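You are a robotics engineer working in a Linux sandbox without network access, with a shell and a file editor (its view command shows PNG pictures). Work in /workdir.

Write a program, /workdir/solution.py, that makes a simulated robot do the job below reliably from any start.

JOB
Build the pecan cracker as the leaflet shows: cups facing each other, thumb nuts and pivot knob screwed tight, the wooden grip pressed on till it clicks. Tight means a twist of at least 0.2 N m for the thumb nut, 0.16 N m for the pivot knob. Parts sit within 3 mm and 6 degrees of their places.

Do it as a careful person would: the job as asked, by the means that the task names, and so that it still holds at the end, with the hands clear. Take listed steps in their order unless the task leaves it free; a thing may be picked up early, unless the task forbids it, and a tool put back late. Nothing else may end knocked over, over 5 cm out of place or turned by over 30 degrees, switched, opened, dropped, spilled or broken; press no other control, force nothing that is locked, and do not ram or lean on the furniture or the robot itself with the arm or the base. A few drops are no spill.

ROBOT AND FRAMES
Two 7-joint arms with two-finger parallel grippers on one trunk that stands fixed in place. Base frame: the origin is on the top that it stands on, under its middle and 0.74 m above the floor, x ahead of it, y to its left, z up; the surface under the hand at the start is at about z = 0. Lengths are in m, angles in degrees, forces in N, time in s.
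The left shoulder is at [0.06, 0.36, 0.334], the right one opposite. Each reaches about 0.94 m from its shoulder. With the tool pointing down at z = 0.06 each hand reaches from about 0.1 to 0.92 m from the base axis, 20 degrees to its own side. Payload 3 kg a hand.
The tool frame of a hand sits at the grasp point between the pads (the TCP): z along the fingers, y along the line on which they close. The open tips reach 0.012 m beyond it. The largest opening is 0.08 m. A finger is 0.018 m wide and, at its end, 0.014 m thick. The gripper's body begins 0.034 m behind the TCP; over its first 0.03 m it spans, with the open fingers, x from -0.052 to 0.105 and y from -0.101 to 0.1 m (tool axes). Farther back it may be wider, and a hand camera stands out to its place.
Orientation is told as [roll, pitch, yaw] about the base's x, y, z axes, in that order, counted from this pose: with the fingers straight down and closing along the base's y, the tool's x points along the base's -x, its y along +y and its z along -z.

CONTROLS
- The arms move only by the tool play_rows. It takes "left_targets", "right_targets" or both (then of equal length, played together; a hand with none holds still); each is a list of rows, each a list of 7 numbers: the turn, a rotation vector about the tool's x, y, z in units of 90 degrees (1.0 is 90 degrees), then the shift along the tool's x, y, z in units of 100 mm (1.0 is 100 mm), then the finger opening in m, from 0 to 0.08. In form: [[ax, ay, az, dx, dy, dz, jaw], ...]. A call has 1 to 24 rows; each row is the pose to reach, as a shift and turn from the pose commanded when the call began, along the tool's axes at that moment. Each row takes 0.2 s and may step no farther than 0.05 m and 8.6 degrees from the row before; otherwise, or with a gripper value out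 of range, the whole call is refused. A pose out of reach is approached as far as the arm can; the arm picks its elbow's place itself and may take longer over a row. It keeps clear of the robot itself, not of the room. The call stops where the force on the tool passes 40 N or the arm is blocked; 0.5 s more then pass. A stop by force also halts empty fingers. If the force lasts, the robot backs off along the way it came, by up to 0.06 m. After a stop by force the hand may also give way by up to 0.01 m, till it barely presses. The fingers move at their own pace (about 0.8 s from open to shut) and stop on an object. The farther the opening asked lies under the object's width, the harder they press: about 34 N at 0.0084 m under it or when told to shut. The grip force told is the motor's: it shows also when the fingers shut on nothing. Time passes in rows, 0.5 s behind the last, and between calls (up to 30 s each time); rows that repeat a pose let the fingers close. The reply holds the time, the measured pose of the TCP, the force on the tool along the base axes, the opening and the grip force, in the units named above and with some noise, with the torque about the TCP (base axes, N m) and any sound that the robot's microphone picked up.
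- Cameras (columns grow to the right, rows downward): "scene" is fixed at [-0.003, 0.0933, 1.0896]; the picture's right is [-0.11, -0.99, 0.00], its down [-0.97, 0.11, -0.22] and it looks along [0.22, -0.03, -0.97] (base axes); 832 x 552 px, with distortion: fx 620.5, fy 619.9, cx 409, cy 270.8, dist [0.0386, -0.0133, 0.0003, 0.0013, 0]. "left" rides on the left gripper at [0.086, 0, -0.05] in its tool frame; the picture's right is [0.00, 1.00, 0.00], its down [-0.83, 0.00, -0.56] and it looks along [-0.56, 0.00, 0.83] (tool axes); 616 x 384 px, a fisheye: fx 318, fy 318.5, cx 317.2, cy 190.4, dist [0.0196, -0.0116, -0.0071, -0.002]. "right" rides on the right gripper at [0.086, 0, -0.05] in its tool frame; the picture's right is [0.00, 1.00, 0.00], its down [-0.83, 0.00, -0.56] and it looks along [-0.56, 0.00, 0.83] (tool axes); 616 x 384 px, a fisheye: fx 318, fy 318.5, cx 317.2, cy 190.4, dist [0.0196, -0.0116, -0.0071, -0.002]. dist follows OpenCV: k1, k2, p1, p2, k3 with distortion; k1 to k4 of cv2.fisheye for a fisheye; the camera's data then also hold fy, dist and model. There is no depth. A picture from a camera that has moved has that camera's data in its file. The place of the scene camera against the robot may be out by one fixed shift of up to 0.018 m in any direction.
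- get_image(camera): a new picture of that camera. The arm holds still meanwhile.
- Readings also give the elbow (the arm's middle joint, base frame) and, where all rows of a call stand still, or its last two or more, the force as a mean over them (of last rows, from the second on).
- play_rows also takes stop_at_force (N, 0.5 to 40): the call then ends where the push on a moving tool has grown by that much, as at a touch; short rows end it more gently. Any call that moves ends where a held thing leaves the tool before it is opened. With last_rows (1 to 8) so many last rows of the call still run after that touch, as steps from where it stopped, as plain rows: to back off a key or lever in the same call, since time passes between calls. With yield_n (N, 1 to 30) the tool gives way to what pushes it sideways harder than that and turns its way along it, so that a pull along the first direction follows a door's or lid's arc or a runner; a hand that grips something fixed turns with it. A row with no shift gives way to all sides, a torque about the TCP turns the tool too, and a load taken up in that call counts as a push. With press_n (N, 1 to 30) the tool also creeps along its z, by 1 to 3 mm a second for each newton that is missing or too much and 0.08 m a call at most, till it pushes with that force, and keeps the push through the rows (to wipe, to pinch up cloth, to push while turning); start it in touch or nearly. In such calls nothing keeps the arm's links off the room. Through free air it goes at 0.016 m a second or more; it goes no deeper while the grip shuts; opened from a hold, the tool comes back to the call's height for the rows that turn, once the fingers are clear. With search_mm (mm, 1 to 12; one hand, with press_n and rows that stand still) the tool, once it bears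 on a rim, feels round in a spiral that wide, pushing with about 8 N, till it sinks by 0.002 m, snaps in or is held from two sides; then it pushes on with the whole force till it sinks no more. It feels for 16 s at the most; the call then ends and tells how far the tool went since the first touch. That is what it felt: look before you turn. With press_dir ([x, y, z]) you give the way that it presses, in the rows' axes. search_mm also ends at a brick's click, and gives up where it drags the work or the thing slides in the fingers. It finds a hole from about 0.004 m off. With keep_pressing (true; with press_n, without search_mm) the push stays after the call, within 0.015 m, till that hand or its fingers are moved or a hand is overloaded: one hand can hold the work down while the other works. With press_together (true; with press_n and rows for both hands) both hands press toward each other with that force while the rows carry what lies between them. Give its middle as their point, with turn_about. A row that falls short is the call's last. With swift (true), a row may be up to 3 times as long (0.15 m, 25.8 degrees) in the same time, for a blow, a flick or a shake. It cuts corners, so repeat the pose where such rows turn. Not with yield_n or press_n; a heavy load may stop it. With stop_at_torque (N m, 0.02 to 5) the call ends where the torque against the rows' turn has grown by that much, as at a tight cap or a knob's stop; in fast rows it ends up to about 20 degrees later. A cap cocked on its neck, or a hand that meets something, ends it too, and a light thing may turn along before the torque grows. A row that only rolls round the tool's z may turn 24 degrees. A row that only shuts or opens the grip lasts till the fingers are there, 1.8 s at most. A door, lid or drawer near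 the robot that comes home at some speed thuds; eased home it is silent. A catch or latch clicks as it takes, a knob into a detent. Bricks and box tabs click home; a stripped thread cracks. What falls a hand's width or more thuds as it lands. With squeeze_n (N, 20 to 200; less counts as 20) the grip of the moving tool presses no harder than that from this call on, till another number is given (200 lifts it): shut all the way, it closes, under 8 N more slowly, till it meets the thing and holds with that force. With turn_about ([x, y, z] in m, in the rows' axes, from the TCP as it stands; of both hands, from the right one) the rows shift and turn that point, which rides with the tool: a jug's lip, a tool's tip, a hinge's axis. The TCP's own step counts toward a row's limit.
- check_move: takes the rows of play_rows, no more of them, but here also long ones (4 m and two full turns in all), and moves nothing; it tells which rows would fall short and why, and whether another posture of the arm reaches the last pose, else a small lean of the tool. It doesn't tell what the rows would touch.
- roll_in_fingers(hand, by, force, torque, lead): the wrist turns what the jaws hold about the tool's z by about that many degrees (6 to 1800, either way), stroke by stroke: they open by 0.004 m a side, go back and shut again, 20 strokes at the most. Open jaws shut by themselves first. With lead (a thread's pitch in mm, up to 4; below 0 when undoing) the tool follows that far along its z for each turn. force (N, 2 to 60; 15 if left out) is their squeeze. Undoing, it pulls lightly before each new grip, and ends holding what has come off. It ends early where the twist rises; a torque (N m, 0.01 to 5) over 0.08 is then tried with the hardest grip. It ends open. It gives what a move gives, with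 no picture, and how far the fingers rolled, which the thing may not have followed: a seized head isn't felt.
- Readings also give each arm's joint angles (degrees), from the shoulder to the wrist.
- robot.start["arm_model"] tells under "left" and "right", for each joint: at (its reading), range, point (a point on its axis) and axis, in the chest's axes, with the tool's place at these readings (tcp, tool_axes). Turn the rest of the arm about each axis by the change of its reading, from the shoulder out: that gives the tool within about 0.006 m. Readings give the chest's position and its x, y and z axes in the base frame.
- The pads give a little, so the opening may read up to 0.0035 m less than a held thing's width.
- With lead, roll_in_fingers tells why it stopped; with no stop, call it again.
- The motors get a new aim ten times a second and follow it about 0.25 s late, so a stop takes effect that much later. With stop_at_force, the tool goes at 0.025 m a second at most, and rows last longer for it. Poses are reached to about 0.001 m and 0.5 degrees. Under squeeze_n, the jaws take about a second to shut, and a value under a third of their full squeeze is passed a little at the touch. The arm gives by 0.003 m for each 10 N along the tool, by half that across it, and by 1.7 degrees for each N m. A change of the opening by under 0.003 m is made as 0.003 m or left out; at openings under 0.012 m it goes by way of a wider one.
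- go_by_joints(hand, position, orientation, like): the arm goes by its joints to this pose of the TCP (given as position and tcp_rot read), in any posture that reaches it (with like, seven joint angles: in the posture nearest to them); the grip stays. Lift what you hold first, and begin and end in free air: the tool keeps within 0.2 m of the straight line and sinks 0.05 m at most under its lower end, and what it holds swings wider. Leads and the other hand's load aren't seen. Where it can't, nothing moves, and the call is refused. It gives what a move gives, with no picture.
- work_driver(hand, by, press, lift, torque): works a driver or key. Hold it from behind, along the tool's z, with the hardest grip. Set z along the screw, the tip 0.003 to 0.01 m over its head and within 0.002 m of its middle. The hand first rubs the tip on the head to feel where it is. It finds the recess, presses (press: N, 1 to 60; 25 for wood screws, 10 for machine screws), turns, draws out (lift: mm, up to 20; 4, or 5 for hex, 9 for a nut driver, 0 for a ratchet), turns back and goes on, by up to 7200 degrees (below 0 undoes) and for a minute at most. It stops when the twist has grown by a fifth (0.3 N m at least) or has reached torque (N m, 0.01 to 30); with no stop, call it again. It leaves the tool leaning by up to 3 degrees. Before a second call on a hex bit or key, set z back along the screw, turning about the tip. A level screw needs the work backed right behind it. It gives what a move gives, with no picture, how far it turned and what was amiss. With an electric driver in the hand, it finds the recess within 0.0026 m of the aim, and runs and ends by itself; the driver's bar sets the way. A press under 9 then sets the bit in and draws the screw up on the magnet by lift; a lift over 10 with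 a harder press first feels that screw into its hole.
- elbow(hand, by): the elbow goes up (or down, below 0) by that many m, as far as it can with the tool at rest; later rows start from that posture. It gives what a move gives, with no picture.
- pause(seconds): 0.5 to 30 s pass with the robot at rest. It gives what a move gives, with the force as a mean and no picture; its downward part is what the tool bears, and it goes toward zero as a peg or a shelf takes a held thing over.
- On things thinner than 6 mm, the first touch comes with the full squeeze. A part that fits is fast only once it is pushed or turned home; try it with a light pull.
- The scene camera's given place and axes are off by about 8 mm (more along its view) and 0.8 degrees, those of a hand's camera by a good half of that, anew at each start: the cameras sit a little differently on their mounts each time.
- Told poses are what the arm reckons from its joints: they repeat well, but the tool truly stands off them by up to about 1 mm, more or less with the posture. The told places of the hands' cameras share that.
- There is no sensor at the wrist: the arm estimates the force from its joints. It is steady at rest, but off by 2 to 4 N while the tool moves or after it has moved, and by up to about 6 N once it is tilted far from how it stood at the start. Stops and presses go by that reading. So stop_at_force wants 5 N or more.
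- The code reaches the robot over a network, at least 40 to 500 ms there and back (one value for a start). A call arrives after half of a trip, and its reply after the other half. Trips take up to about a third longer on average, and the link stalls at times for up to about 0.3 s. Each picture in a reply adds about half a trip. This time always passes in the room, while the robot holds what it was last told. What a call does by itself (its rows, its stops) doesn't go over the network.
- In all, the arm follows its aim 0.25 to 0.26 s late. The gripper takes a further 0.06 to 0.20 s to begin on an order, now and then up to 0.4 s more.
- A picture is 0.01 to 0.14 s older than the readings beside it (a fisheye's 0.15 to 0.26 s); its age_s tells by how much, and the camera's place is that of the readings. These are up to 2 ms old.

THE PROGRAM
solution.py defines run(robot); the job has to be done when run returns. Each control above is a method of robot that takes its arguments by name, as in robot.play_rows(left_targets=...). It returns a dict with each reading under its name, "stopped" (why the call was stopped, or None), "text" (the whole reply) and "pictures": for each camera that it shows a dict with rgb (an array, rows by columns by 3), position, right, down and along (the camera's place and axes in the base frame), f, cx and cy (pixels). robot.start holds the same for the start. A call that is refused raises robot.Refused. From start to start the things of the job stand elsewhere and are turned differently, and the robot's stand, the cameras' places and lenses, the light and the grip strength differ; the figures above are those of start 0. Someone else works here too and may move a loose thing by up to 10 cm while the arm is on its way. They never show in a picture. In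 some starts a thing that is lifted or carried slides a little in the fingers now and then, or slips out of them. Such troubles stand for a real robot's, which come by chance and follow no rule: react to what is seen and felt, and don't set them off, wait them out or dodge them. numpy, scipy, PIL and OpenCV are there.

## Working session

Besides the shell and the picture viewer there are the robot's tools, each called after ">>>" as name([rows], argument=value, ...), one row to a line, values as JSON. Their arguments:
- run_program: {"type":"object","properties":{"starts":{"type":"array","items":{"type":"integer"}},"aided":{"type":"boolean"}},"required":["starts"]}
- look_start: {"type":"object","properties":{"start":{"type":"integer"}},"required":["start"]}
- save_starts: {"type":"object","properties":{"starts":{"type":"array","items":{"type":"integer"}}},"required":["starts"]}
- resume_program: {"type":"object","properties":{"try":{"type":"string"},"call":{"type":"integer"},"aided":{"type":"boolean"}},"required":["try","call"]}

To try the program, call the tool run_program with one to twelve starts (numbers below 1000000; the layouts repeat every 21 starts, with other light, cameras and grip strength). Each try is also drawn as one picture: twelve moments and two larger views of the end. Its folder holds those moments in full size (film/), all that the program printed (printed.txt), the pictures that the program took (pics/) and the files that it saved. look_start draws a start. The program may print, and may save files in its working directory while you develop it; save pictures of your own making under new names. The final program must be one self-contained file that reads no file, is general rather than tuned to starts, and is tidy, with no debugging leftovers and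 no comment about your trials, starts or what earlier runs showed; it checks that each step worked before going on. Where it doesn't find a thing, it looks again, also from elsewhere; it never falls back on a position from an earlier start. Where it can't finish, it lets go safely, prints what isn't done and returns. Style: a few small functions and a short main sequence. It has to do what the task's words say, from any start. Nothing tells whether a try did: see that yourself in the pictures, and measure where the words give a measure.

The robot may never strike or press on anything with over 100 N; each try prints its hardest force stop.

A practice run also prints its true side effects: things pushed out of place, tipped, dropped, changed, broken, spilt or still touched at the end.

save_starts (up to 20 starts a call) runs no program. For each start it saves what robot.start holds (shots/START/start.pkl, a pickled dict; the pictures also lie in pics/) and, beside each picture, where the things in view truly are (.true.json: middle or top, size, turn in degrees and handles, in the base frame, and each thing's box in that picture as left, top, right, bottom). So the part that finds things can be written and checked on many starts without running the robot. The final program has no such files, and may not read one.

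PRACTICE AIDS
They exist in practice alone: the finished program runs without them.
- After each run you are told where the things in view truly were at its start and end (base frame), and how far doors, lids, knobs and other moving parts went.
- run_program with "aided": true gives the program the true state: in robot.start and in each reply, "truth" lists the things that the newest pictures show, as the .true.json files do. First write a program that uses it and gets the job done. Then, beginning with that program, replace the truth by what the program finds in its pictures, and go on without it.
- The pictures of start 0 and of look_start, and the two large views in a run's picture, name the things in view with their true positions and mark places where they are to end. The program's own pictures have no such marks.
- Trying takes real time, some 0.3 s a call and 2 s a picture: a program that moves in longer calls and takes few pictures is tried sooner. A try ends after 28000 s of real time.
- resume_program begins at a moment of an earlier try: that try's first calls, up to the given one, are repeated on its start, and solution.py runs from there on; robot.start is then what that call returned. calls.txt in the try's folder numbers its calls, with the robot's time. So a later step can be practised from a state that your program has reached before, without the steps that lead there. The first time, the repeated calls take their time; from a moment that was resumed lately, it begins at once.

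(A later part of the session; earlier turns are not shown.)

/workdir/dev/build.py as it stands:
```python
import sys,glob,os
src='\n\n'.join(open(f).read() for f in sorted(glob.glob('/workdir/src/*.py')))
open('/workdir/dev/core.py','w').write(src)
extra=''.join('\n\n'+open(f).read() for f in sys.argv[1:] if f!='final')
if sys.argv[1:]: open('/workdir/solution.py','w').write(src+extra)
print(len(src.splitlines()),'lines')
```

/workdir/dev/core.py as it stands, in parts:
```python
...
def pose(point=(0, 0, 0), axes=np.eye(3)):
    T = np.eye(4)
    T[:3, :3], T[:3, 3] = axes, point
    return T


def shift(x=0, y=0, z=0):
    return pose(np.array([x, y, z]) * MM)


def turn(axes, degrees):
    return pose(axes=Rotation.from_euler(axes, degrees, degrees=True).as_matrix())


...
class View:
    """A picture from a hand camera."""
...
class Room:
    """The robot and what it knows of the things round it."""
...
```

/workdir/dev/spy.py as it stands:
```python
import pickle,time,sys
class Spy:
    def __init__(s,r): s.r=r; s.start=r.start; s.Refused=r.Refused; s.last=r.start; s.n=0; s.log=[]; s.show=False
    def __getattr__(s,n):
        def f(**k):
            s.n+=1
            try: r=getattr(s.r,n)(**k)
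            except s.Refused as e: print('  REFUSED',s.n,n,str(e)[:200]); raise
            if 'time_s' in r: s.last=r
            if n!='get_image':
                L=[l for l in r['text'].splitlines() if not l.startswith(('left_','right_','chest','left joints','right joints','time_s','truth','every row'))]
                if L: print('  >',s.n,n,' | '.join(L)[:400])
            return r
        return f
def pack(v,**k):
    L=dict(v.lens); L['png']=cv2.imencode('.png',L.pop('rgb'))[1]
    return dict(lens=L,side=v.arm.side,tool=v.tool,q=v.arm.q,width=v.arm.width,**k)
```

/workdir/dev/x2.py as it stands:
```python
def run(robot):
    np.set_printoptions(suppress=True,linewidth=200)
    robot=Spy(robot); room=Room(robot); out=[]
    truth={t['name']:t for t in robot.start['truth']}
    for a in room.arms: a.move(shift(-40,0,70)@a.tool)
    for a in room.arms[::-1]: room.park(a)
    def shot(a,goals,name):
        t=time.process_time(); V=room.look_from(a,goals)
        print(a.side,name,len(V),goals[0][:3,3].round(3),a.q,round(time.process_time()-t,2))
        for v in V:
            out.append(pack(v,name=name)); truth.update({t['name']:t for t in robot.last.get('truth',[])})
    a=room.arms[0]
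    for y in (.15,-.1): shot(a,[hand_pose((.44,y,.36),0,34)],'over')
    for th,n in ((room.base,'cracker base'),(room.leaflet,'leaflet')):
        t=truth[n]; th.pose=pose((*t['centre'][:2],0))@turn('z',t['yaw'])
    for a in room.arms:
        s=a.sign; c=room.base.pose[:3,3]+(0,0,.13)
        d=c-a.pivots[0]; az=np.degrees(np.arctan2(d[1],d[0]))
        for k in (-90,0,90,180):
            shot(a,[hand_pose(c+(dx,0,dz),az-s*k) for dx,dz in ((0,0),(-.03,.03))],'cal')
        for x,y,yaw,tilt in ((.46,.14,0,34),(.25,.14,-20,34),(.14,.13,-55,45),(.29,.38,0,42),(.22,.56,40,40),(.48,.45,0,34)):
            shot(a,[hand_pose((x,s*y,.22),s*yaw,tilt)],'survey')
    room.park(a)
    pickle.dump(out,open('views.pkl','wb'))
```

>>> run_program(starts=[4,16], aided=true)

```text
start 4: the program ran to its end; ended at 85 s after 50 calls; force stops 0; side effects: none; picture: runs/010_start4/film.png
truly, at the start (base frame, m): cracker base middle [0.364, -0.123, 0.038], turned -85.0 degrees; shell pan middle [0.427, 0.235, 0.006], turned -108.0 degrees; anvil block middle [0.292, 0.164, 0.016], turned 22.0 degrees; ram bar middle [0.166, -0.109, 0.017], turned 3.0 degrees; keeper plate middle [0.105, -0.218, 0.004], turned -47.0 degrees; pivot spacer middle [0.158, -0.497, 0.01], turned 2.0 degrees; cracker lever middle [0.348, -0.462, 0.013], turned -89.0 degrees; toggle link middle [0.419, -0.348, 0.004], turned -42.0 degrees; shell guard middle [0.153, 0.016, 0.029], turned 13.0 degrees; thumb nut middle [0.144, 0.144, 0.007], turned 19.0 degrees; thumb nut middle [0.237, -0.221, 0.007], turned 75.0 degrees; thumb nut middle [0.307, 0.1, 0.007], turned 52.0 degrees; pivot knob middle [0.335, -0.348, 0.008], turned -119.0 degrees; lever grip middle [0.321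, -0.574, 0.014], turned -143.0 degrees; leaflet middle [0.606, -0.146, 0.133], turned -88.0 degrees
truly, at the end (base frame, m): cracker base middle [0.364, -0.123, 0.038], turned -85.0 degrees; shell pan middle [0.427, 0.235, 0.006], turned -108.0 degrees; anvil block middle [0.292, 0.164, 0.016], turned 22.0 degrees; ram bar middle [0.166, -0.109, 0.017], turned 3.0 degrees; keeper plate middle [0.105, -0.218, 0.004], turned -47.0 degrees; pivot spacer middle [0.158, -0.497, 0.01], turned 2.0 degrees; cracker lever middle [0.348, -0.462, 0.013], turned -89.0 degrees; toggle link middle [0.419, -0.348, 0.004], turned -42.0 degrees; shell guard middle [0.153, 0.016, 0.029], turned 13.0 degrees; thumb nut middle [0.144, 0.144, 0.007], turned 19.0 degrees; thumb nut middle [0.237, -0.221, 0.007], turned 75.0 degrees; thumb nut middle [0.307, 0.1, 0.007], turned 52.0 degrees; pivot knob middle [0.335, -0.348, 0.008], turned -119.0 degrees; lever grip middle [0.321, -0.574, 0.014], turned -143.0 degrees
left over 1 [0.44 0.15 0.36] [ 17.   -0.8   5.7 113.7  12.5  99.   20.9] 0.04
left over 1 [ 0.44 -0.1   0.36] [37.4 24.2  6.5 81.1 20.1 99.9 42.9] 0.04
left cal 1 [ 0.364 -0.123  0.13 ] [ 57.2  20.9   0.6 123.2  -0.1  35.6  89.9] 0.06
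left cal 1 [ 0.364 -0.123  0.13 ] [ 57.   21.1   0.9 123.   -0.4  36.    0.2] 0.1
left cal 1 [ 0.364 -0.123  0.13 ] [ 55.4  21.1   2.3 122.9  -1.6  36.3 -88.8] 0.11
left cal 1 [ 0.364 -0.123  0.13 ] [  56.5   15.5    3.9  126.2   -1.7   38.1 -176.1] 0.09
left survey 1 [0.46 0.14 0.22] [ 22.3  11.1   1.2 119.9  12.9  80.9  17.9] 0.1
left survey 1 [0.25 0.14 0.22] [ 47.  -15.2  -5.3 151.6  11.1  75.8  16.3] 0.04
left survey 1 [0.14 0.13 0.22] [ 64.2 -13.4   0.9 151.8   7.1  86.2   6.3] 0.04
left survey 1 [0.29 0.38 0.22] [ -2.8 -17.3  -0.4 154.9  -2.3  84.6  -2. ] 0.05
left survey 1 [0.22 0.56 0.22] [-45.4 -15.   -2.3 152.1  -5.4  82.6  -4.7] 0.05
left survey 1 [0.48 0.45 0.22] [ -8.5   8.8  -1.2 122.9  -5.2  82.2  -7.5] 0.04
right cal 1 [ 0.364 -0.123  0.13 ] [ 29.8  -3.1   8.4 159.    1.5  24.1  88.9] 0.1
right cal 1 [ 0.364 -0.123  0.13 ] [ 32.9  -3.    5.2 158.9   0.6  24.   -0.4] 0.11
right cal 1 [ 0.364 -0.123  0.13 ] [ 36.1  -2.9   1.9 158.9   0.4  24.1 -90.2] 0.1
right cal 1 [ 0.364 -0.123  0.13 ] [  39.2   -3.    -1.4  158.9   -0.1   24.1 -180.2] 0.11
right survey 1 [ 0.46 -0.14  0.22] [ 21.   11.1   2.4 120.   12.7  80.7  18.1] 0.13
right survey 1 [ 0.25 -0.14  0.22] [ 47.4 -15.3  -5.7 151.6  10.9  75.7  16.5] 0.04
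right survey 1 [ 0.14 -0.13  0.22] [ 64.8 -13.4   0.3 151.7   7.   86.3   6.6] 0.04
right survey 1 [ 0.29 -0.38  0.22] [ -2.4 -17.4  -0.9 154.9  -2.1  84.6  -2.1] 0.06
right survey 1 [ 0.22 -0.56  0.22] [-45.2 -15.   -2.4 152.1  -5.4  82.6  -4.7] 0.05
right survey 1 [ 0.48 -0.45  0.22] [ -9.1   8.7  -0.6 123.1  -5.2  82.2  -7.2] 0.04

start 16: the program ran to its end; ended at 78 s after 50 calls; force stops 0; side effects: none; picture: runs/010_start16/film.png
truly, at the start (base frame, m): cracker base middle [0.319, 0.134, 0.038], turned -76.0 degrees; shell pan middle [0.43, 0.404, 0.006], turned 107.0 degrees; anvil block middle [0.358, 0.495, 0.016], turned 172.0 degrees; ram bar middle [0.234, 0.412, 0.017], turned 7.0 degrees; keeper plate middle [0.151, 0.215, 0.004], turned -165.0 degrees; pivot spacer middle [0.447, -0.138, 0.01], turned 76.0 degrees; cracker lever middle [0.486, -0.075, 0.013], turned -82.0 degrees; toggle link middle [0.301, -0.117, 0.004], turned 63.0 degrees; shell guard middle [0.207, 0.518, 0.029], turned 20.0 degrees; thumb nut middle [0.295, 0.525, 0.007], turned -1.0 degrees; thumb nut middle [0.14, 0.08, 0.007], turned -31.0 degrees; thumb nut middle [0.316, 0.339, 0.007], turned -144.0 degrees; pivot knob middle [0.198, -0.26, 0.008], turned -36.0 degrees; lever grip middle [0.083, 0.032, 0.014], turned -171.0 degrees; leaflet middle [0.63, 0.221, 0.133], turned -92.0 degrees
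truly, at the end (base frame, m): cracker base middle [0.319, 0.134, 0.038], turned -76.0 degrees; shell pan middle [0.43, 0.404, 0.006], turned 107.0 degrees; anvil block middle [0.358, 0.495, 0.016], turned 172.0 degrees; ram bar middle [0.234, 0.412, 0.017], turned 7.0 degrees; keeper plate middle [0.151, 0.215, 0.004], turned -165.0 degrees; pivot spacer middle [0.447, -0.138, 0.01], turned 76.0 degrees; cracker lever middle [0.486, -0.075, 0.013], turned -82.0 degrees; toggle link middle [0.301, -0.117, 0.004], turned 63.0 degrees; shell guard middle [0.207, 0.518, 0.029], turned 20.0 degrees; thumb nut middle [0.295, 0.525, 0.007], turned -1.0 degrees; thumb nut middle [0.14, 0.08, 0.007], turned -31.0 degrees; thumb nut middle [0.316, 0.339, 0.007], turned -144.0 degrees; pivot knob middle [0.198, -0.26, 0.008], turned -36.0 degrees; lever grip middle [0.083, 0.032, 0.014], turned -171.0 degrees
left over 1 [0.44 0.15 0.36] [ 18.1  -0.9   4.4 113.8  12.6  98.8  20.7] 0.04
left over 1 [ 0.44 -0.1   0.36] [36.  24.1  8.2 81.4 19.6 99.6 43.2] 0.04
left cal 1 [0.319 0.134 0.13 ] [ 36.8  -9.2   4.7 166.4   1.6  22.7  88.8] 0.07
left cal 1 [0.319 0.134 0.13 ] [ 42.5  -9.1  -1.5 166.5  -0.6  22.6   0.6] 0.11
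left cal 1 [0.319 0.134 0.13 ] [ 44.3  -9.1  -3.5 166.3  -0.9  22.9 -89.3] 0.11
left cal 1 [0.319 0.134 0.13 ] [  47.9   -9.2   -7.6  166.4   -2.9   22.7 -178.4] 0.12
left survey 1 [0.46 0.14 0.22] [ 20.5  11.3   3.1 119.6  12.5  81.2  18. ] 0.12
left survey 1 [0.25 0.14 0.22] [ 47.7 -15.3  -5.9 151.6  10.9  75.5  16.6] 0.04
left survey 1 [0.14 0.13 0.22] [ 64.4 -13.5   0.8 151.8   6.9  86.2   6.4] 0.04
left survey 1 [0.29 0.38 0.22] [ -2.2 -17.4  -0.9 155.   -2.3  84.5  -1.9] 0.05
left survey 1 [0.22 0.56 0.22] [-46.  -14.9  -1.6 152.   -5.1  82.7  -4.9] 0.05
left survey 1 [0.48 0.45 0.22] [ -7.1   8.5  -2.5 123.2  -5.4  81.9  -7.5] 0.05
right cal 1 [0.319 0.134 0.13 ] [ 61.9  19.3   0.4 125.9  -0.2  34.7  90.2] 0.09
right cal 1 [0.319 0.134 0.13 ] [ 60.1  19.4   2.2 125.7  -1.4  34.9   0.8] 0.11
right cal 1 [0.319 0.134 0.13 ] [ 59.4  19.4   2.9 125.8  -1.8  34.9 -88.7] 0.12
right cal 1 [0.319 0.134 0.13 ] [  60.9   14.     4.2  128.3   -2.2   37.6 -175.7] 0.1
right survey 1 [ 0.46 -0.14  0.22] [ 21.6  11.1   1.8 120.   12.9  80.8  17.6] 0.09
right survey 1 [ 0.25 -0.14  0.22] [ 47.  -15.2  -5.4 151.6  11.2  75.7  16.3] 0.04
right survey 1 [ 0.14 -0.13  0.22] [ 64.4 -13.5   0.7 151.9   7.1  86.1   6.3] 0.04
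right survey 1 [ 0.29 -0.38  0.22] [ -2.5 -17.5  -0.8 155.   -2.2  84.5  -2. ] 0.05
right survey 1 [ 0.22 -0.56  0.22] [-46.  -14.8  -1.7 152.   -5.3  82.7  -4.9] 0.05
right survey 1 [ 0.48 -0.45  0.22] [-10.    8.4   0.4 123.2  -5.4  81.9  -7.1] 0.04
```

```bash
cd /workdir && export OPENBLAS_NUM_THREADS=1 && cat > dev/off.py <<'E'
import sys,pickle,json,glob,time,os
sys.path.insert(0,'/workdir/dev')
from core import *
import core
np.set_printoptions(suppress=True,linewidth=200,precision=2)
class FakeRobot:
    def __init__(s,start): s.start=pickle.load(open(f'/workdir/shots/{start%21}/start.pkl','rb'))
def unpack(d,room):
    a=room.arms[d['side']=='right']; a.tool,a.q,a.width=d['tool'],d['q'],d['width']
    L=dict(d['lens']); L['rgb']=cv2.imdecode(L.pop('png'),1); v=View(L,a); v.name=d.get('name'); return v
def tile(ims,n):
    ims=list(ims); h=max(i.shape[0] for i in ims); w=max(i.shape[1] for i in ims)
    ims=[np.pad(i,((0,h-i.shape[0]),(0,w-i.shape[1]),(0,0))) for i in ims]
    while len(ims)%n: ims.append(ims[0]*0)
    return np.vstack([np.hstack(ims[i:i+n]) for i in range(0,len(ims),n)])
def save(im,name='a'): cv2.imwrite(f'/workdir/tmp/{name}.jpg',im,[cv2.IMWRITE_JPEG_QUALITY,92])
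NAMES={'cracker base':'base','shell pan':'shell pan','anvil block':'anvil','ram bar':'ram','keeper plate':'keeper plate','pivot spacer':'spacer','cracker lever':'lever','toggle link':'toggle link','shell guard':'shell guard','thumb nut':'thumb nut','pivot knob':'pivot knob','lever grip':'grip','leaflet':'leaflet'}
OFFS={'anvil':shift(-5),'ram':shift(5),'lever':shift(0,72),'grip':turn('z',180)}
def true_things(start):
    T={}
    for f in glob.glob(f'/workdir/shots/{start%21}/pics/*.true.json'):
        for t in json.load(open(f))['things']: T[t['name'],tuple(t['centre'])]=t
    return [(NAMES[t['name']],pose((*t['centre'][:2],0))@turn('z',t['yaw'])@OFFS.get(NAMES[t['name']],np.eye(4))) for t in T.values()]
def set_truth(room,start):
    for th in (room.base,room.leaflet,*room.parts): th.pose=None; th.fitted=False
    for n,T in true_things(start):
        th=[t for t in (room.base,room.leaflet,*room.parts) if t.name==n and t.pose is None][0]; th.pose=T@th.lying
E
python3 - <<'E'
import sys; sys.path.insert(0,'dev')
from off import *
room=Room(FakeRobot(16))
D=pickle.load(open('runs/010_start16/views.pkl','rb'))
save(tile([unpack(d,room).lens['rgb'][::-1,::-1,::-1] for d in D[:12]],3))
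print([len(true_things(i)) for i in range(21)])
E
```

```text
[15, 15, 15, 15, 15, 15, 15, 15, 15, 15, 15, 15, 15, 15, 15, 15, 15, 13, 15, 15, 15]
```

View /workdir/tmp/a.jpg

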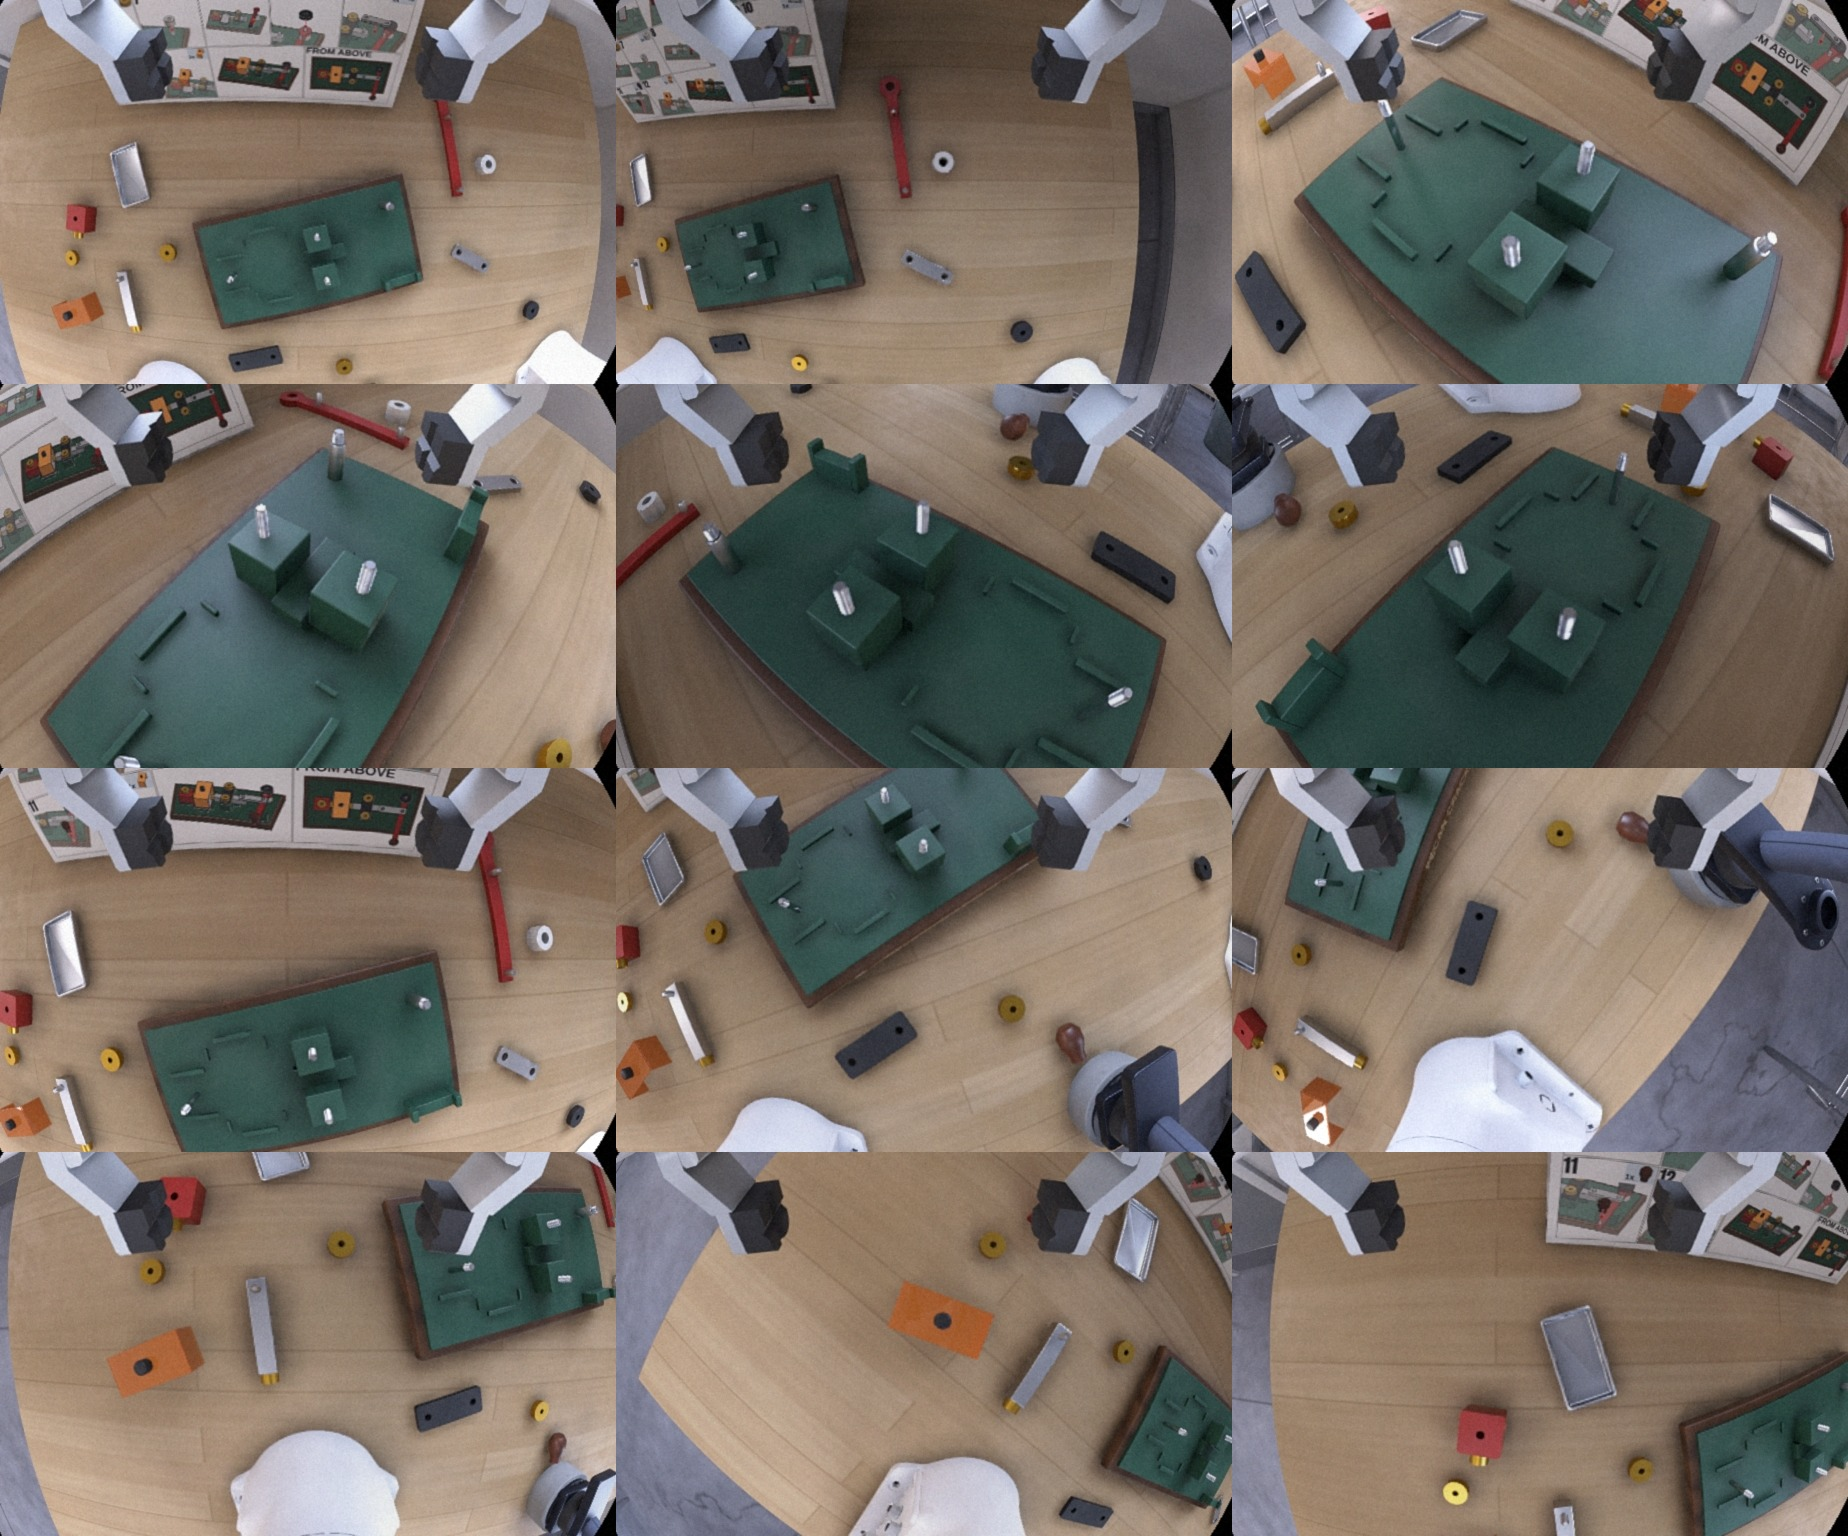

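```bash
cd /workdir && sed -i "s/        print(a.side,name,len(V).*/        if not V: print('no view',a.side,name,goals[0][:3,3].round(3))/; s/hand_pose((.44,y,.36),0,34)/hand_pose((.44,y,.36),0,22)/; s/(0,0,.13)/(0,0,.14)/" dev/x2.py && python3 dev/build.py dev/spy.py dev/x2.py
```

```text
581 lines
```

>>> run_program(starts=[1,2,9,13,14,15,19,20], aided=true)

```text
start 1: the program ran to its end; ended at 77 s after 50 calls; force stops 0; side effects: none; picture: runs/011_start1/film.png
truly, at the start (base frame, m): cracker base middle [0.378, 0.134, 0.038], turned 94.0 degrees; shell pan middle [0.454, 0.509, 0.006], turned 135.0 degrees; anvil block middle [0.298, 0.436, 0.016], turned -99.0 degrees; ram bar middle [0.099, 0.155, 0.017], turned 134.0 degrees; keeper plate middle [0.131, -0.188, 0.004], turned 138.0 degrees; pivot spacer middle [0.329, -0.151, 0.01], turned -49.0 degrees; cracker lever middle [0.37, -0.078, 0.013], turned -85.0 degrees; toggle link middle [0.327, -0.241, 0.004], turned -4.0 degrees; shell guard middle [0.241, 0.547, 0.029], turned 85.0 degrees; thumb nut middle [0.516, 0.421, 0.007], turned -136.0 degrees; thumb nut middle [0.36, 0.398, 0.007], turned 170.0 degrees; thumb nut middle [0.184, 0.41, 0.007], turned 53.0 degrees; pivot knob middle [0.23, 0.2, 0.008], turned -40.0 degrees; lever grip middle [0.162, 0.017, 0.014], turned 115.0 degrees; leaflet middle [0.628, 0.088, 0.133], turned -80.0 degrees
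truly, at the end (base frame, m): cracker base middle [0.378, 0.134, 0.038], turned 94.0 degrees; shell pan middle [0.454, 0.509, 0.006], turned 135.0 degrees; anvil block middle [0.298, 0.436, 0.016], turned -99.0 degrees; ram bar middle [0.099, 0.155, 0.017], turned 134.0 degrees; keeper plate middle [0.131, -0.188, 0.004], turned 138.0 degrees; pivot spacer middle [0.329, -0.151, 0.01], turned -49.0 degrees; cracker lever middle [0.37, -0.078, 0.013], turned -85.0 degrees; toggle link middle [0.327, -0.241, 0.004], turned -4.0 degrees; shell guard middle [0.241, 0.547, 0.029], turned 85.0 degrees; thumb nut middle [0.516, 0.421, 0.007], turned -136.0 degrees; thumb nut middle [0.36, 0.398, 0.007], turned 170.0 degrees; thumb nut middle [0.184, 0.41, 0.007], turned 53.0 degrees; pivot knob middle [0.23, 0.2, 0.008], turned -40.0 degrees; lever grip middle [0.162, 0.017, 0.014], turned 115.0 degrees

start 2: the program ran to its end; ended at 94 s after 50 calls; force stops 0; side effects: none; picture: runs/011_start2/film.png
truly, at the start (base frame, m): cracker base middle [0.366, 0.033, 0.038], turned -93.0 degrees; shell pan middle [0.142, 0.148, 0.006], turned 82.0 degrees; anvil block middle [0.373, 0.312, 0.016], turned 60.0 degrees; ram bar middle [0.168, -0.108, 0.017], turned -171.0 degrees; keeper plate middle [0.145, 0.035, 0.004], turned 63.0 degrees; pivot spacer middle [0.265, -0.192, 0.01], turned -60.0 degrees; cracker lever middle [0.389, -0.174, 0.013], turned -84.0 degrees; toggle link middle [0.408, -0.335, 0.004], turned -102.0 degrees; shell guard middle [0.366, 0.43, 0.029], turned -77.0 degrees; thumb nut middle [0.096, 0.217, 0.007], turned 140.0 degrees; thumb nut middle [0.285, 0.327, 0.007], turned 102.0 degrees; thumb nut middle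 [0.463, 0.287, 0.007], turned -51.0 degrees; pivot knob middle [0.067, -0.125, 0.008], turned 166.0 degrees; lever grip middle [0.098, -0.23, 0.014], turned -117.0 degrees; leaflet middle [0.604, 0.126, 0.133], turned -90.0 degrees
truly, at the end (base frame, m): cracker base middle [0.366, 0.033, 0.038], turned -93.0 degrees; shell pan middle [0.142, 0.148, 0.006], turned 82.0 degrees; anvil block middle [0.373, 0.312, 0.016], turned 60.0 degrees; ram bar middle [0.168, -0.108, 0.017], turned -171.0 degrees; keeper plate middle [0.145, 0.035, 0.004], turned 63.0 degrees; pivot spacer middle [0.265, -0.192, 0.01], turned -60.0 degrees; cracker lever middle [0.389, -0.174, 0.013], turned -84.0 degrees; toggle link middle [0.408, -0.335, 0.004], turned -102.0 degrees; shell guard middle [0.366, 0.43, 0.029], turned -77.0 degrees; thumb nut middle [0.096, 0.217, 0.007], turned 140.0 degrees; thumb nut middle [0.285, 0.327, 0.007], turned 102.0 degrees; thumb nut middle [0.463, 0.287, 0.007], turned -51.0 degrees; pivot knob middle [0.067, -0.125, 0.008], turned 166.0 degrees; lever grip middle [0.098, -0.23, 0.014], turned -117.0 degrees

start 9: the program ran to its end; ended at 100 s after 50 calls; force stops 0; side effects: none; picture: runs/011_start9/film.png
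truly, at the start (base frame, m): cracker base middle [0.326, -0.061, 0.038], turned -92.0 degrees; shell pan middle [0.118, 0.056, 0.006], turned 78.0 degrees; anvil block middle [0.177, -0.053, 0.016], turned -169.0 degrees; ram bar middle [0.109, 0.225, 0.017], turned -94.0 degrees; keeper plate middle [0.197, -0.301, 0.004], turned 176.0 degrees; pivot spacer middle [0.349, -0.414, 0.01], turned -26.0 degrees; cracker lever middle [0.399, -0.254, 0.013], turned -91.0 degrees; toggle link middle [0.231, -0.417, 0.004], turned -32.0 degrees; shell guard middle [0.438, 0.181, 0.029], turned 28.0 degrees; thumb nut middle [0.359, 0.219, 0.007], turned 128.0 degrees; thumb nut middle [0.463, 0.022, 0.007], turned -17.0 degrees; thumb nut middle [0.363, 0.272, 0.007], turned -101.0 degrees; pivot knob middle [0.184, -0.209, 0.008], turned -83.0 degrees; lever grip middle [0.331, -0.32, 0.014], turned 73.0 degrees; leaflet middle [0.651, -0.112, 0.133], turned -86.0 degrees
truly, at the end (base frame, m): cracker base middle [0.326, -0.061, 0.038], turned -92.0 degrees; shell pan middle [0.118, 0.056, 0.006], turned 78.0 degrees; anvil block middle [0.177, -0.053, 0.016], turned -169.0 degrees; ram bar middle [0.109, 0.225, 0.017], turned -94.0 degrees; keeper plate middle [0.197, -0.301, 0.004], turned 176.0 degrees; pivot spacer middle [0.349, -0.414, 0.01], turned -26.0 degrees; cracker lever middle [0.399, -0.254, 0.013], turned -91.0 degrees; toggle link middle [0.231, -0.417, 0.004], turned -32.0 degrees; shell guard middle [0.438, 0.181, 0.029], turned 28.0 degrees; thumb nut middle [0.359, 0.219, 0.007], turned 128.0 degrees; thumb nut middle [0.463, 0.022, 0.007], turned -17.0 degrees; thumb nut middle [0.363, 0.272, 0.007], turned -101.0 degrees; pivot knob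 middle [0.184, -0.209, 0.008], turned -83.0 degrees; lever grip middle [0.331, -0.32, 0.014], turned 73.0 degrees

start 13: the program ran to its end; ended at 72 s after 50 calls; force stops 0; side effects: none; picture: runs/011_start13/film.png
truly, at the start (base frame, m): cracker base middle [0.331, -0.051, 0.038], turned -74.0 degrees; shell pan middle [0.582, 0.212, 0.006], turned -91.0 degrees; anvil block middle [0.33, 0.259, 0.016], turned -42.0 degrees; ram bar middle [0.182, 0.149, 0.017], turned -95.0 degrees; keeper plate middle [0.137, -0.182, 0.004], turned 163.0 degrees; pivot spacer middle [0.118, -0.082, 0.01], turned -175.0 degrees; cracker lever middle [0.348, -0.3, 0.013], turned -70.0 degrees; toggle link middle [0.478, -0.06, 0.004], turned -92.0 degrees; shell guard middle [0.281, 0.36, 0.029], turned -86.0 degrees; thumb nut middle [0.518, 0.323, 0.007], turned 126.0 degrees; thumb nut middle [0.035, 0.186, 0.007], turned 92.0 degrees; thumb nut middle [0.195, 0.239, 0.007], turned 45.0 degrees; pivot knob middle [0.377, -0.458, 0.008], turned -129.0 degrees; lever grip middle [0.162, -0.275, 0.014], turned 27.0 degrees; leaflet middle [0.632, -0.115, 0.133], turned -91.0 degrees
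truly, at the end (base frame, m): cracker base middle [0.331, -0.051, 0.038], turned -74.0 degrees; shell pan middle [0.582, 0.212, 0.006], turned -91.0 degrees; anvil block middle [0.33, 0.259, 0.016], turned -42.0 degrees; ram bar middle [0.182, 0.149, 0.017], turned -95.0 degrees; keeper plate middle [0.137, -0.182, 0.004], turned 163.0 degrees; pivot spacer middle [0.118, -0.082, 0.01], turned -175.0 degrees; cracker lever middle [0.348, -0.3, 0.013], turned -70.0 degrees; toggle link middle [0.478, -0.06, 0.004], turned -92.0 degrees; shell guard middle [0.281, 0.36, 0.029], turned -86.0 degrees; thumb nut middle [0.518, 0.323, 0.007], turned 126.0 degrees; thumb nut middle [0.035, 0.186, 0.007], turned 92.0 degrees; thumb nut middle [0.195, 0.239, 0.007], turned 45.0 degrees; pivot knob middle [0.377, -0.458, 0.008], turned -129.0 degrees; lever grip middle [0.162, -0.275, 0.014], turned 27.0 degrees

start 14: the program ran to its end; ended at 75 s after 50 calls; force stops 0; side effects: none; picture: runs/011_start14/film.png
truly, at the start (base frame, m): cracker base middle [0.344, -0.15, 0.038], turned 90.0 degrees; shell pan middle [0.151, 0.104, 0.006], turned -160.0 degrees; anvil block middle [0.44, 0.101, 0.016], turned 178.0 degrees; ram bar middle [0.197, -0.274, 0.017], turned 61.0 degrees; keeper plate middle [0.076, -0.089, 0.004], turned -98.0 degrees; pivot spacer middle [0.252, -0.39, 0.01], turned 104.0 degrees; cracker lever middle [0.38, -0.356, 0.013], turned -82.0 degrees; toggle link middle [0.451, -0.479, 0.004], turned 173.0 degrees; shell guard middle [0.512, 0.194, 0.029], turned 29.0 degrees; thumb nut middle [0.472, -0.003, 0.007], turned 100.0 degrees; thumb nut middle [0.315, 0.239, 0.007], turned -5.0 degrees; thumb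 nut middle [0.18, -0.378, 0.007], turned 121.0 degrees; pivot knob middle [0.327, -0.448, 0.008], turned -133.0 degrees; lever grip middle [0.17, -0.485, 0.014], turned -102.0 degrees; leaflet middle [0.645, -0.22, 0.133], turned -85.0 degrees
truly, at the end (base frame, m): cracker base middle [0.344, -0.15, 0.038], turned 90.0 degrees; shell pan middle [0.151, 0.104, 0.006], turned -160.0 degrees; anvil block middle [0.44, 0.101, 0.016], turned 178.0 degrees; ram bar middle [0.197, -0.274, 0.017], turned 61.0 degrees; keeper plate middle [0.076, -0.089, 0.004], turned -98.0 degrees; pivot spacer middle [0.252, -0.39, 0.01], turned 104.0 degrees; cracker lever middle [0.38, -0.356, 0.013], turned -82.0 degrees; toggle link middle [0.451, -0.479, 0.004], turned 173.0 degrees; shell guard middle [0.512, 0.194, 0.029], turned 29.0 degrees; thumb nut middle [0.472, -0.003, 0.007], turned 100.0 degrees; thumb nut middle [0.315, 0.239, 0.007], turned -5.0 degrees; thumb nut middle [0.18, -0.378, 0.007], turned 121.0 degrees; pivot knob middle [0.327, -0.448, 0.008], turned -133.0 degrees; lever grip middle [0.17, -0.485, 0.014], turned -102.0 degrees

start 15: the program ran to its end; ended at 84 s after 50 calls; force stops 0; side effects: none; picture: runs/011_start15/film.png
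truly, at the start (base frame, m): cracker base middle [0.34, 0.033, 0.038], turned -91.0 degrees; shell pan middle [0.045, 0.147, 0.006], turned -65.0 degrees; anvil block middle [0.374, 0.279, 0.016], turned -5.0 degrees; ram bar middle [0.1, -0.068, 0.017], turned 7.0 degrees; keeper plate middle [0.206, -0.34, 0.004], turned -49.0 degrees; pivot spacer middle [0.211, 0.208, 0.01], turned -155.0 degrees; cracker lever middle [0.397, -0.197, 0.013], turned 69.0 degrees; toggle link middle [0.201, -0.134, 0.004], turned -124.0 degrees; shell guard middle [0.279, 0.329, 0.029], turned 77.0 degrees; thumb nut middle [0.413, 0.368, 0.007], turned 95.0 degrees; thumb nut middle [0.181, 0.328, 0.007], turned 2.0 degrees; thumb nut middle [0.285, 0.256, 0.007], turned 129.0 degrees; pivot knob middle [0.27, -0.239, 0.008], turned 52.0 degrees; lever grip middle [0.294, -0.304, 0.014], turned 89.0 degrees; leaflet middle [0.609, 0.102, 0.133], turned -97.0 degrees
truly, at the end (base frame, m): cracker base middle [0.34, 0.033, 0.038], turned -91.0 degrees; shell pan middle [0.045, 0.147, 0.006], turned -65.0 degrees; anvil block middle [0.374, 0.279, 0.016], turned -5.0 degrees; ram bar middle [0.1, -0.068, 0.017], turned 7.0 degrees; keeper plate middle [0.206, -0.34, 0.004], turned -49.0 degrees; pivot spacer middle [0.211, 0.208, 0.01], turned -155.0 degrees; cracker lever middle [0.397, -0.197, 0.013], turned 69.0 degrees; toggle link middle [0.201, -0.134, 0.004], turned -124.0 degrees; shell guard middle [0.279, 0.329, 0.029], turned 77.0 degrees; thumb nut middle [0.413, 0.368, 0.007], turned 95.0 degrees; thumb nut middle [0.181, 0.328, 0.007], turned 2.0 degrees; thumb nut middle [0.285, 0.256, 0.007], turned 129.0 degrees; pivot knob middle [0.27, -0.239, 0.008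], turned 52.0 degrees; lever grip middle [0.294, -0.304, 0.014], turned 89.0 degrees

start 19: the program ran to its end; ended at 93 s after 50 calls; force stops 0; side effects: none; picture: runs/011_start19/film.png
truly, at the start (base frame, m): cracker base middle [0.41, -0.143, 0.038], turned 96.0 degrees; shell pan middle [0.133, -0.132, 0.006], turned -89.0 degrees; anvil block middle [0.323, 0.215, 0.016], turned 72.0 degrees; ram bar middle [0.25, -0.262, 0.017], turned 92.0 degrees; keeper plate middle [0.089, -0.235, 0.004], turned 59.0 degrees; pivot spacer middle [0.204, -0.428, 0.01], turned 80.0 degrees; cracker lever middle [0.327, -0.406, 0.013], turned -96.0 degrees; toggle link middle [0.441, -0.505, 0.004], turned -111.0 degrees; shell guard middle [0.26, 0.074, 0.029], turned 156.0 degrees; thumb nut middle [0.433, 0.144, 0.007], turned 69.0 degrees; thumb nut middle [0.198, -0.033, 0.007], turned -179.0 degrees; thumb nut middle [0.367, 0.129, 0.007], turned -100.0 degrees; pivot knob middle [0.242, -0.544, 0.008], turned 116.0 degrees; lever grip middle [0.483, -0.34, 0.014], turned 7.0 degrees; leaflet middle [0.626, -0.075, 0.133], turned -88.0 degrees
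truly, at the end (base frame, m): cracker base middle [0.41, -0.143, 0.038], turned 96.0 degrees; shell pan middle [0.133, -0.132, 0.006], turned -89.0 degrees; anvil block middle [0.323, 0.215, 0.016], turned 72.0 degrees; ram bar middle [0.25, -0.262, 0.017], turned 92.0 degrees; keeper plate middle [0.089, -0.235, 0.004], turned 59.0 degrees; pivot spacer middle [0.204, -0.428, 0.01], turned 80.0 degrees; cracker lever middle [0.327, -0.406, 0.013], turned -96.0 degrees; toggle link middle [0.441, -0.505, 0.004], turned -111.0 degrees; shell guard middle [0.26, 0.074, 0.029], turned 156.0 degrees; thumb nut middle [0.433, 0.144, 0.007], turned 69.0 degrees; thumb nut middle [0.198, -0.033, 0.007], turned -179.0 degrees; thumb nut middle [0.367, 0.129, 0.007], turned -100.0 degrees; pivot knob middle [0.242, -0.544, 0.008], turned 116.0 degrees; lever grip middle [0.483, -0.34, 0.014], turned 7.0 degrees

start 20: the program ran to its end; ended at 73 s after 50 calls; force stops 0; side effects: none; picture: runs/011_start20/film.png
truly, at the start (base frame, m): cracker base middle [0.351, 0.057, 0.038], turned -89.0 degrees; shell pan middle [0.125, 0.155, 0.006], turned 65.0 degrees; anvil block middle [0.186, 0.402, 0.016], turned 125.0 degrees; ram bar middle [0.468, 0.072, 0.017], turned -88.0 degrees; keeper plate middle [0.336, -0.159, 0.004], turned 130.0 degrees; pivot spacer middle [0.461, -0.15, 0.01], turned -77.0 degrees; cracker lever middle [0.243, -0.245, 0.013], turned 87.0 degrees; toggle link middle [0.238, -0.166, 0.004], turned 24.0 degrees; shell guard middle [0.526, 0.322, 0.029], turned -5.0 degrees; thumb nut middle [0.259, 0.335, 0.007], turned 82.0 degrees; thumb nut middle [0.399, 0.331, 0.007], turned -31.0 degrees; thumb nut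 middle [0.377, 0.274, 0.007], turned -126.0 degrees; pivot knob middle [0.116, -0.185, 0.008], turned 103.0 degrees; lever grip middle [0.211, -0.073, 0.014], turned 91.0 degrees; leaflet middle [0.612, 0.038, 0.133], turned -92.0 degrees
truly, at the end (base frame, m): cracker base middle [0.351, 0.057, 0.038], turned -89.0 degrees; shell pan middle [0.125, 0.155, 0.006], turned 65.0 degrees; anvil block middle [0.186, 0.402, 0.016], turned 125.0 degrees; ram bar middle [0.468, 0.072, 0.017], turned -88.0 degrees; keeper plate middle [0.336, -0.159, 0.004], turned 130.0 degrees; pivot spacer middle [0.461, -0.15, 0.01], turned -77.0 degrees; cracker lever middle [0.243, -0.245, 0.013], turned 87.0 degrees; toggle link middle [0.238, -0.166, 0.004], turned 24.0 degrees; shell guard middle [0.526, 0.322, 0.029], turned -5.0 degrees; thumb nut middle [0.259, 0.335, 0.007], turned 82.0 degrees; thumb nut middle [0.399, 0.331, 0.007], turned -31.0 degrees; thumb nut middle [0.377, 0.274, 0.007], turned -126.0 degrees; pivot knob middle [0.116, -0.185, 0.008], turned 103.0 degrees; lever grip middle [0.211, -0.073, 0.014], turned 91.0 degrees
```

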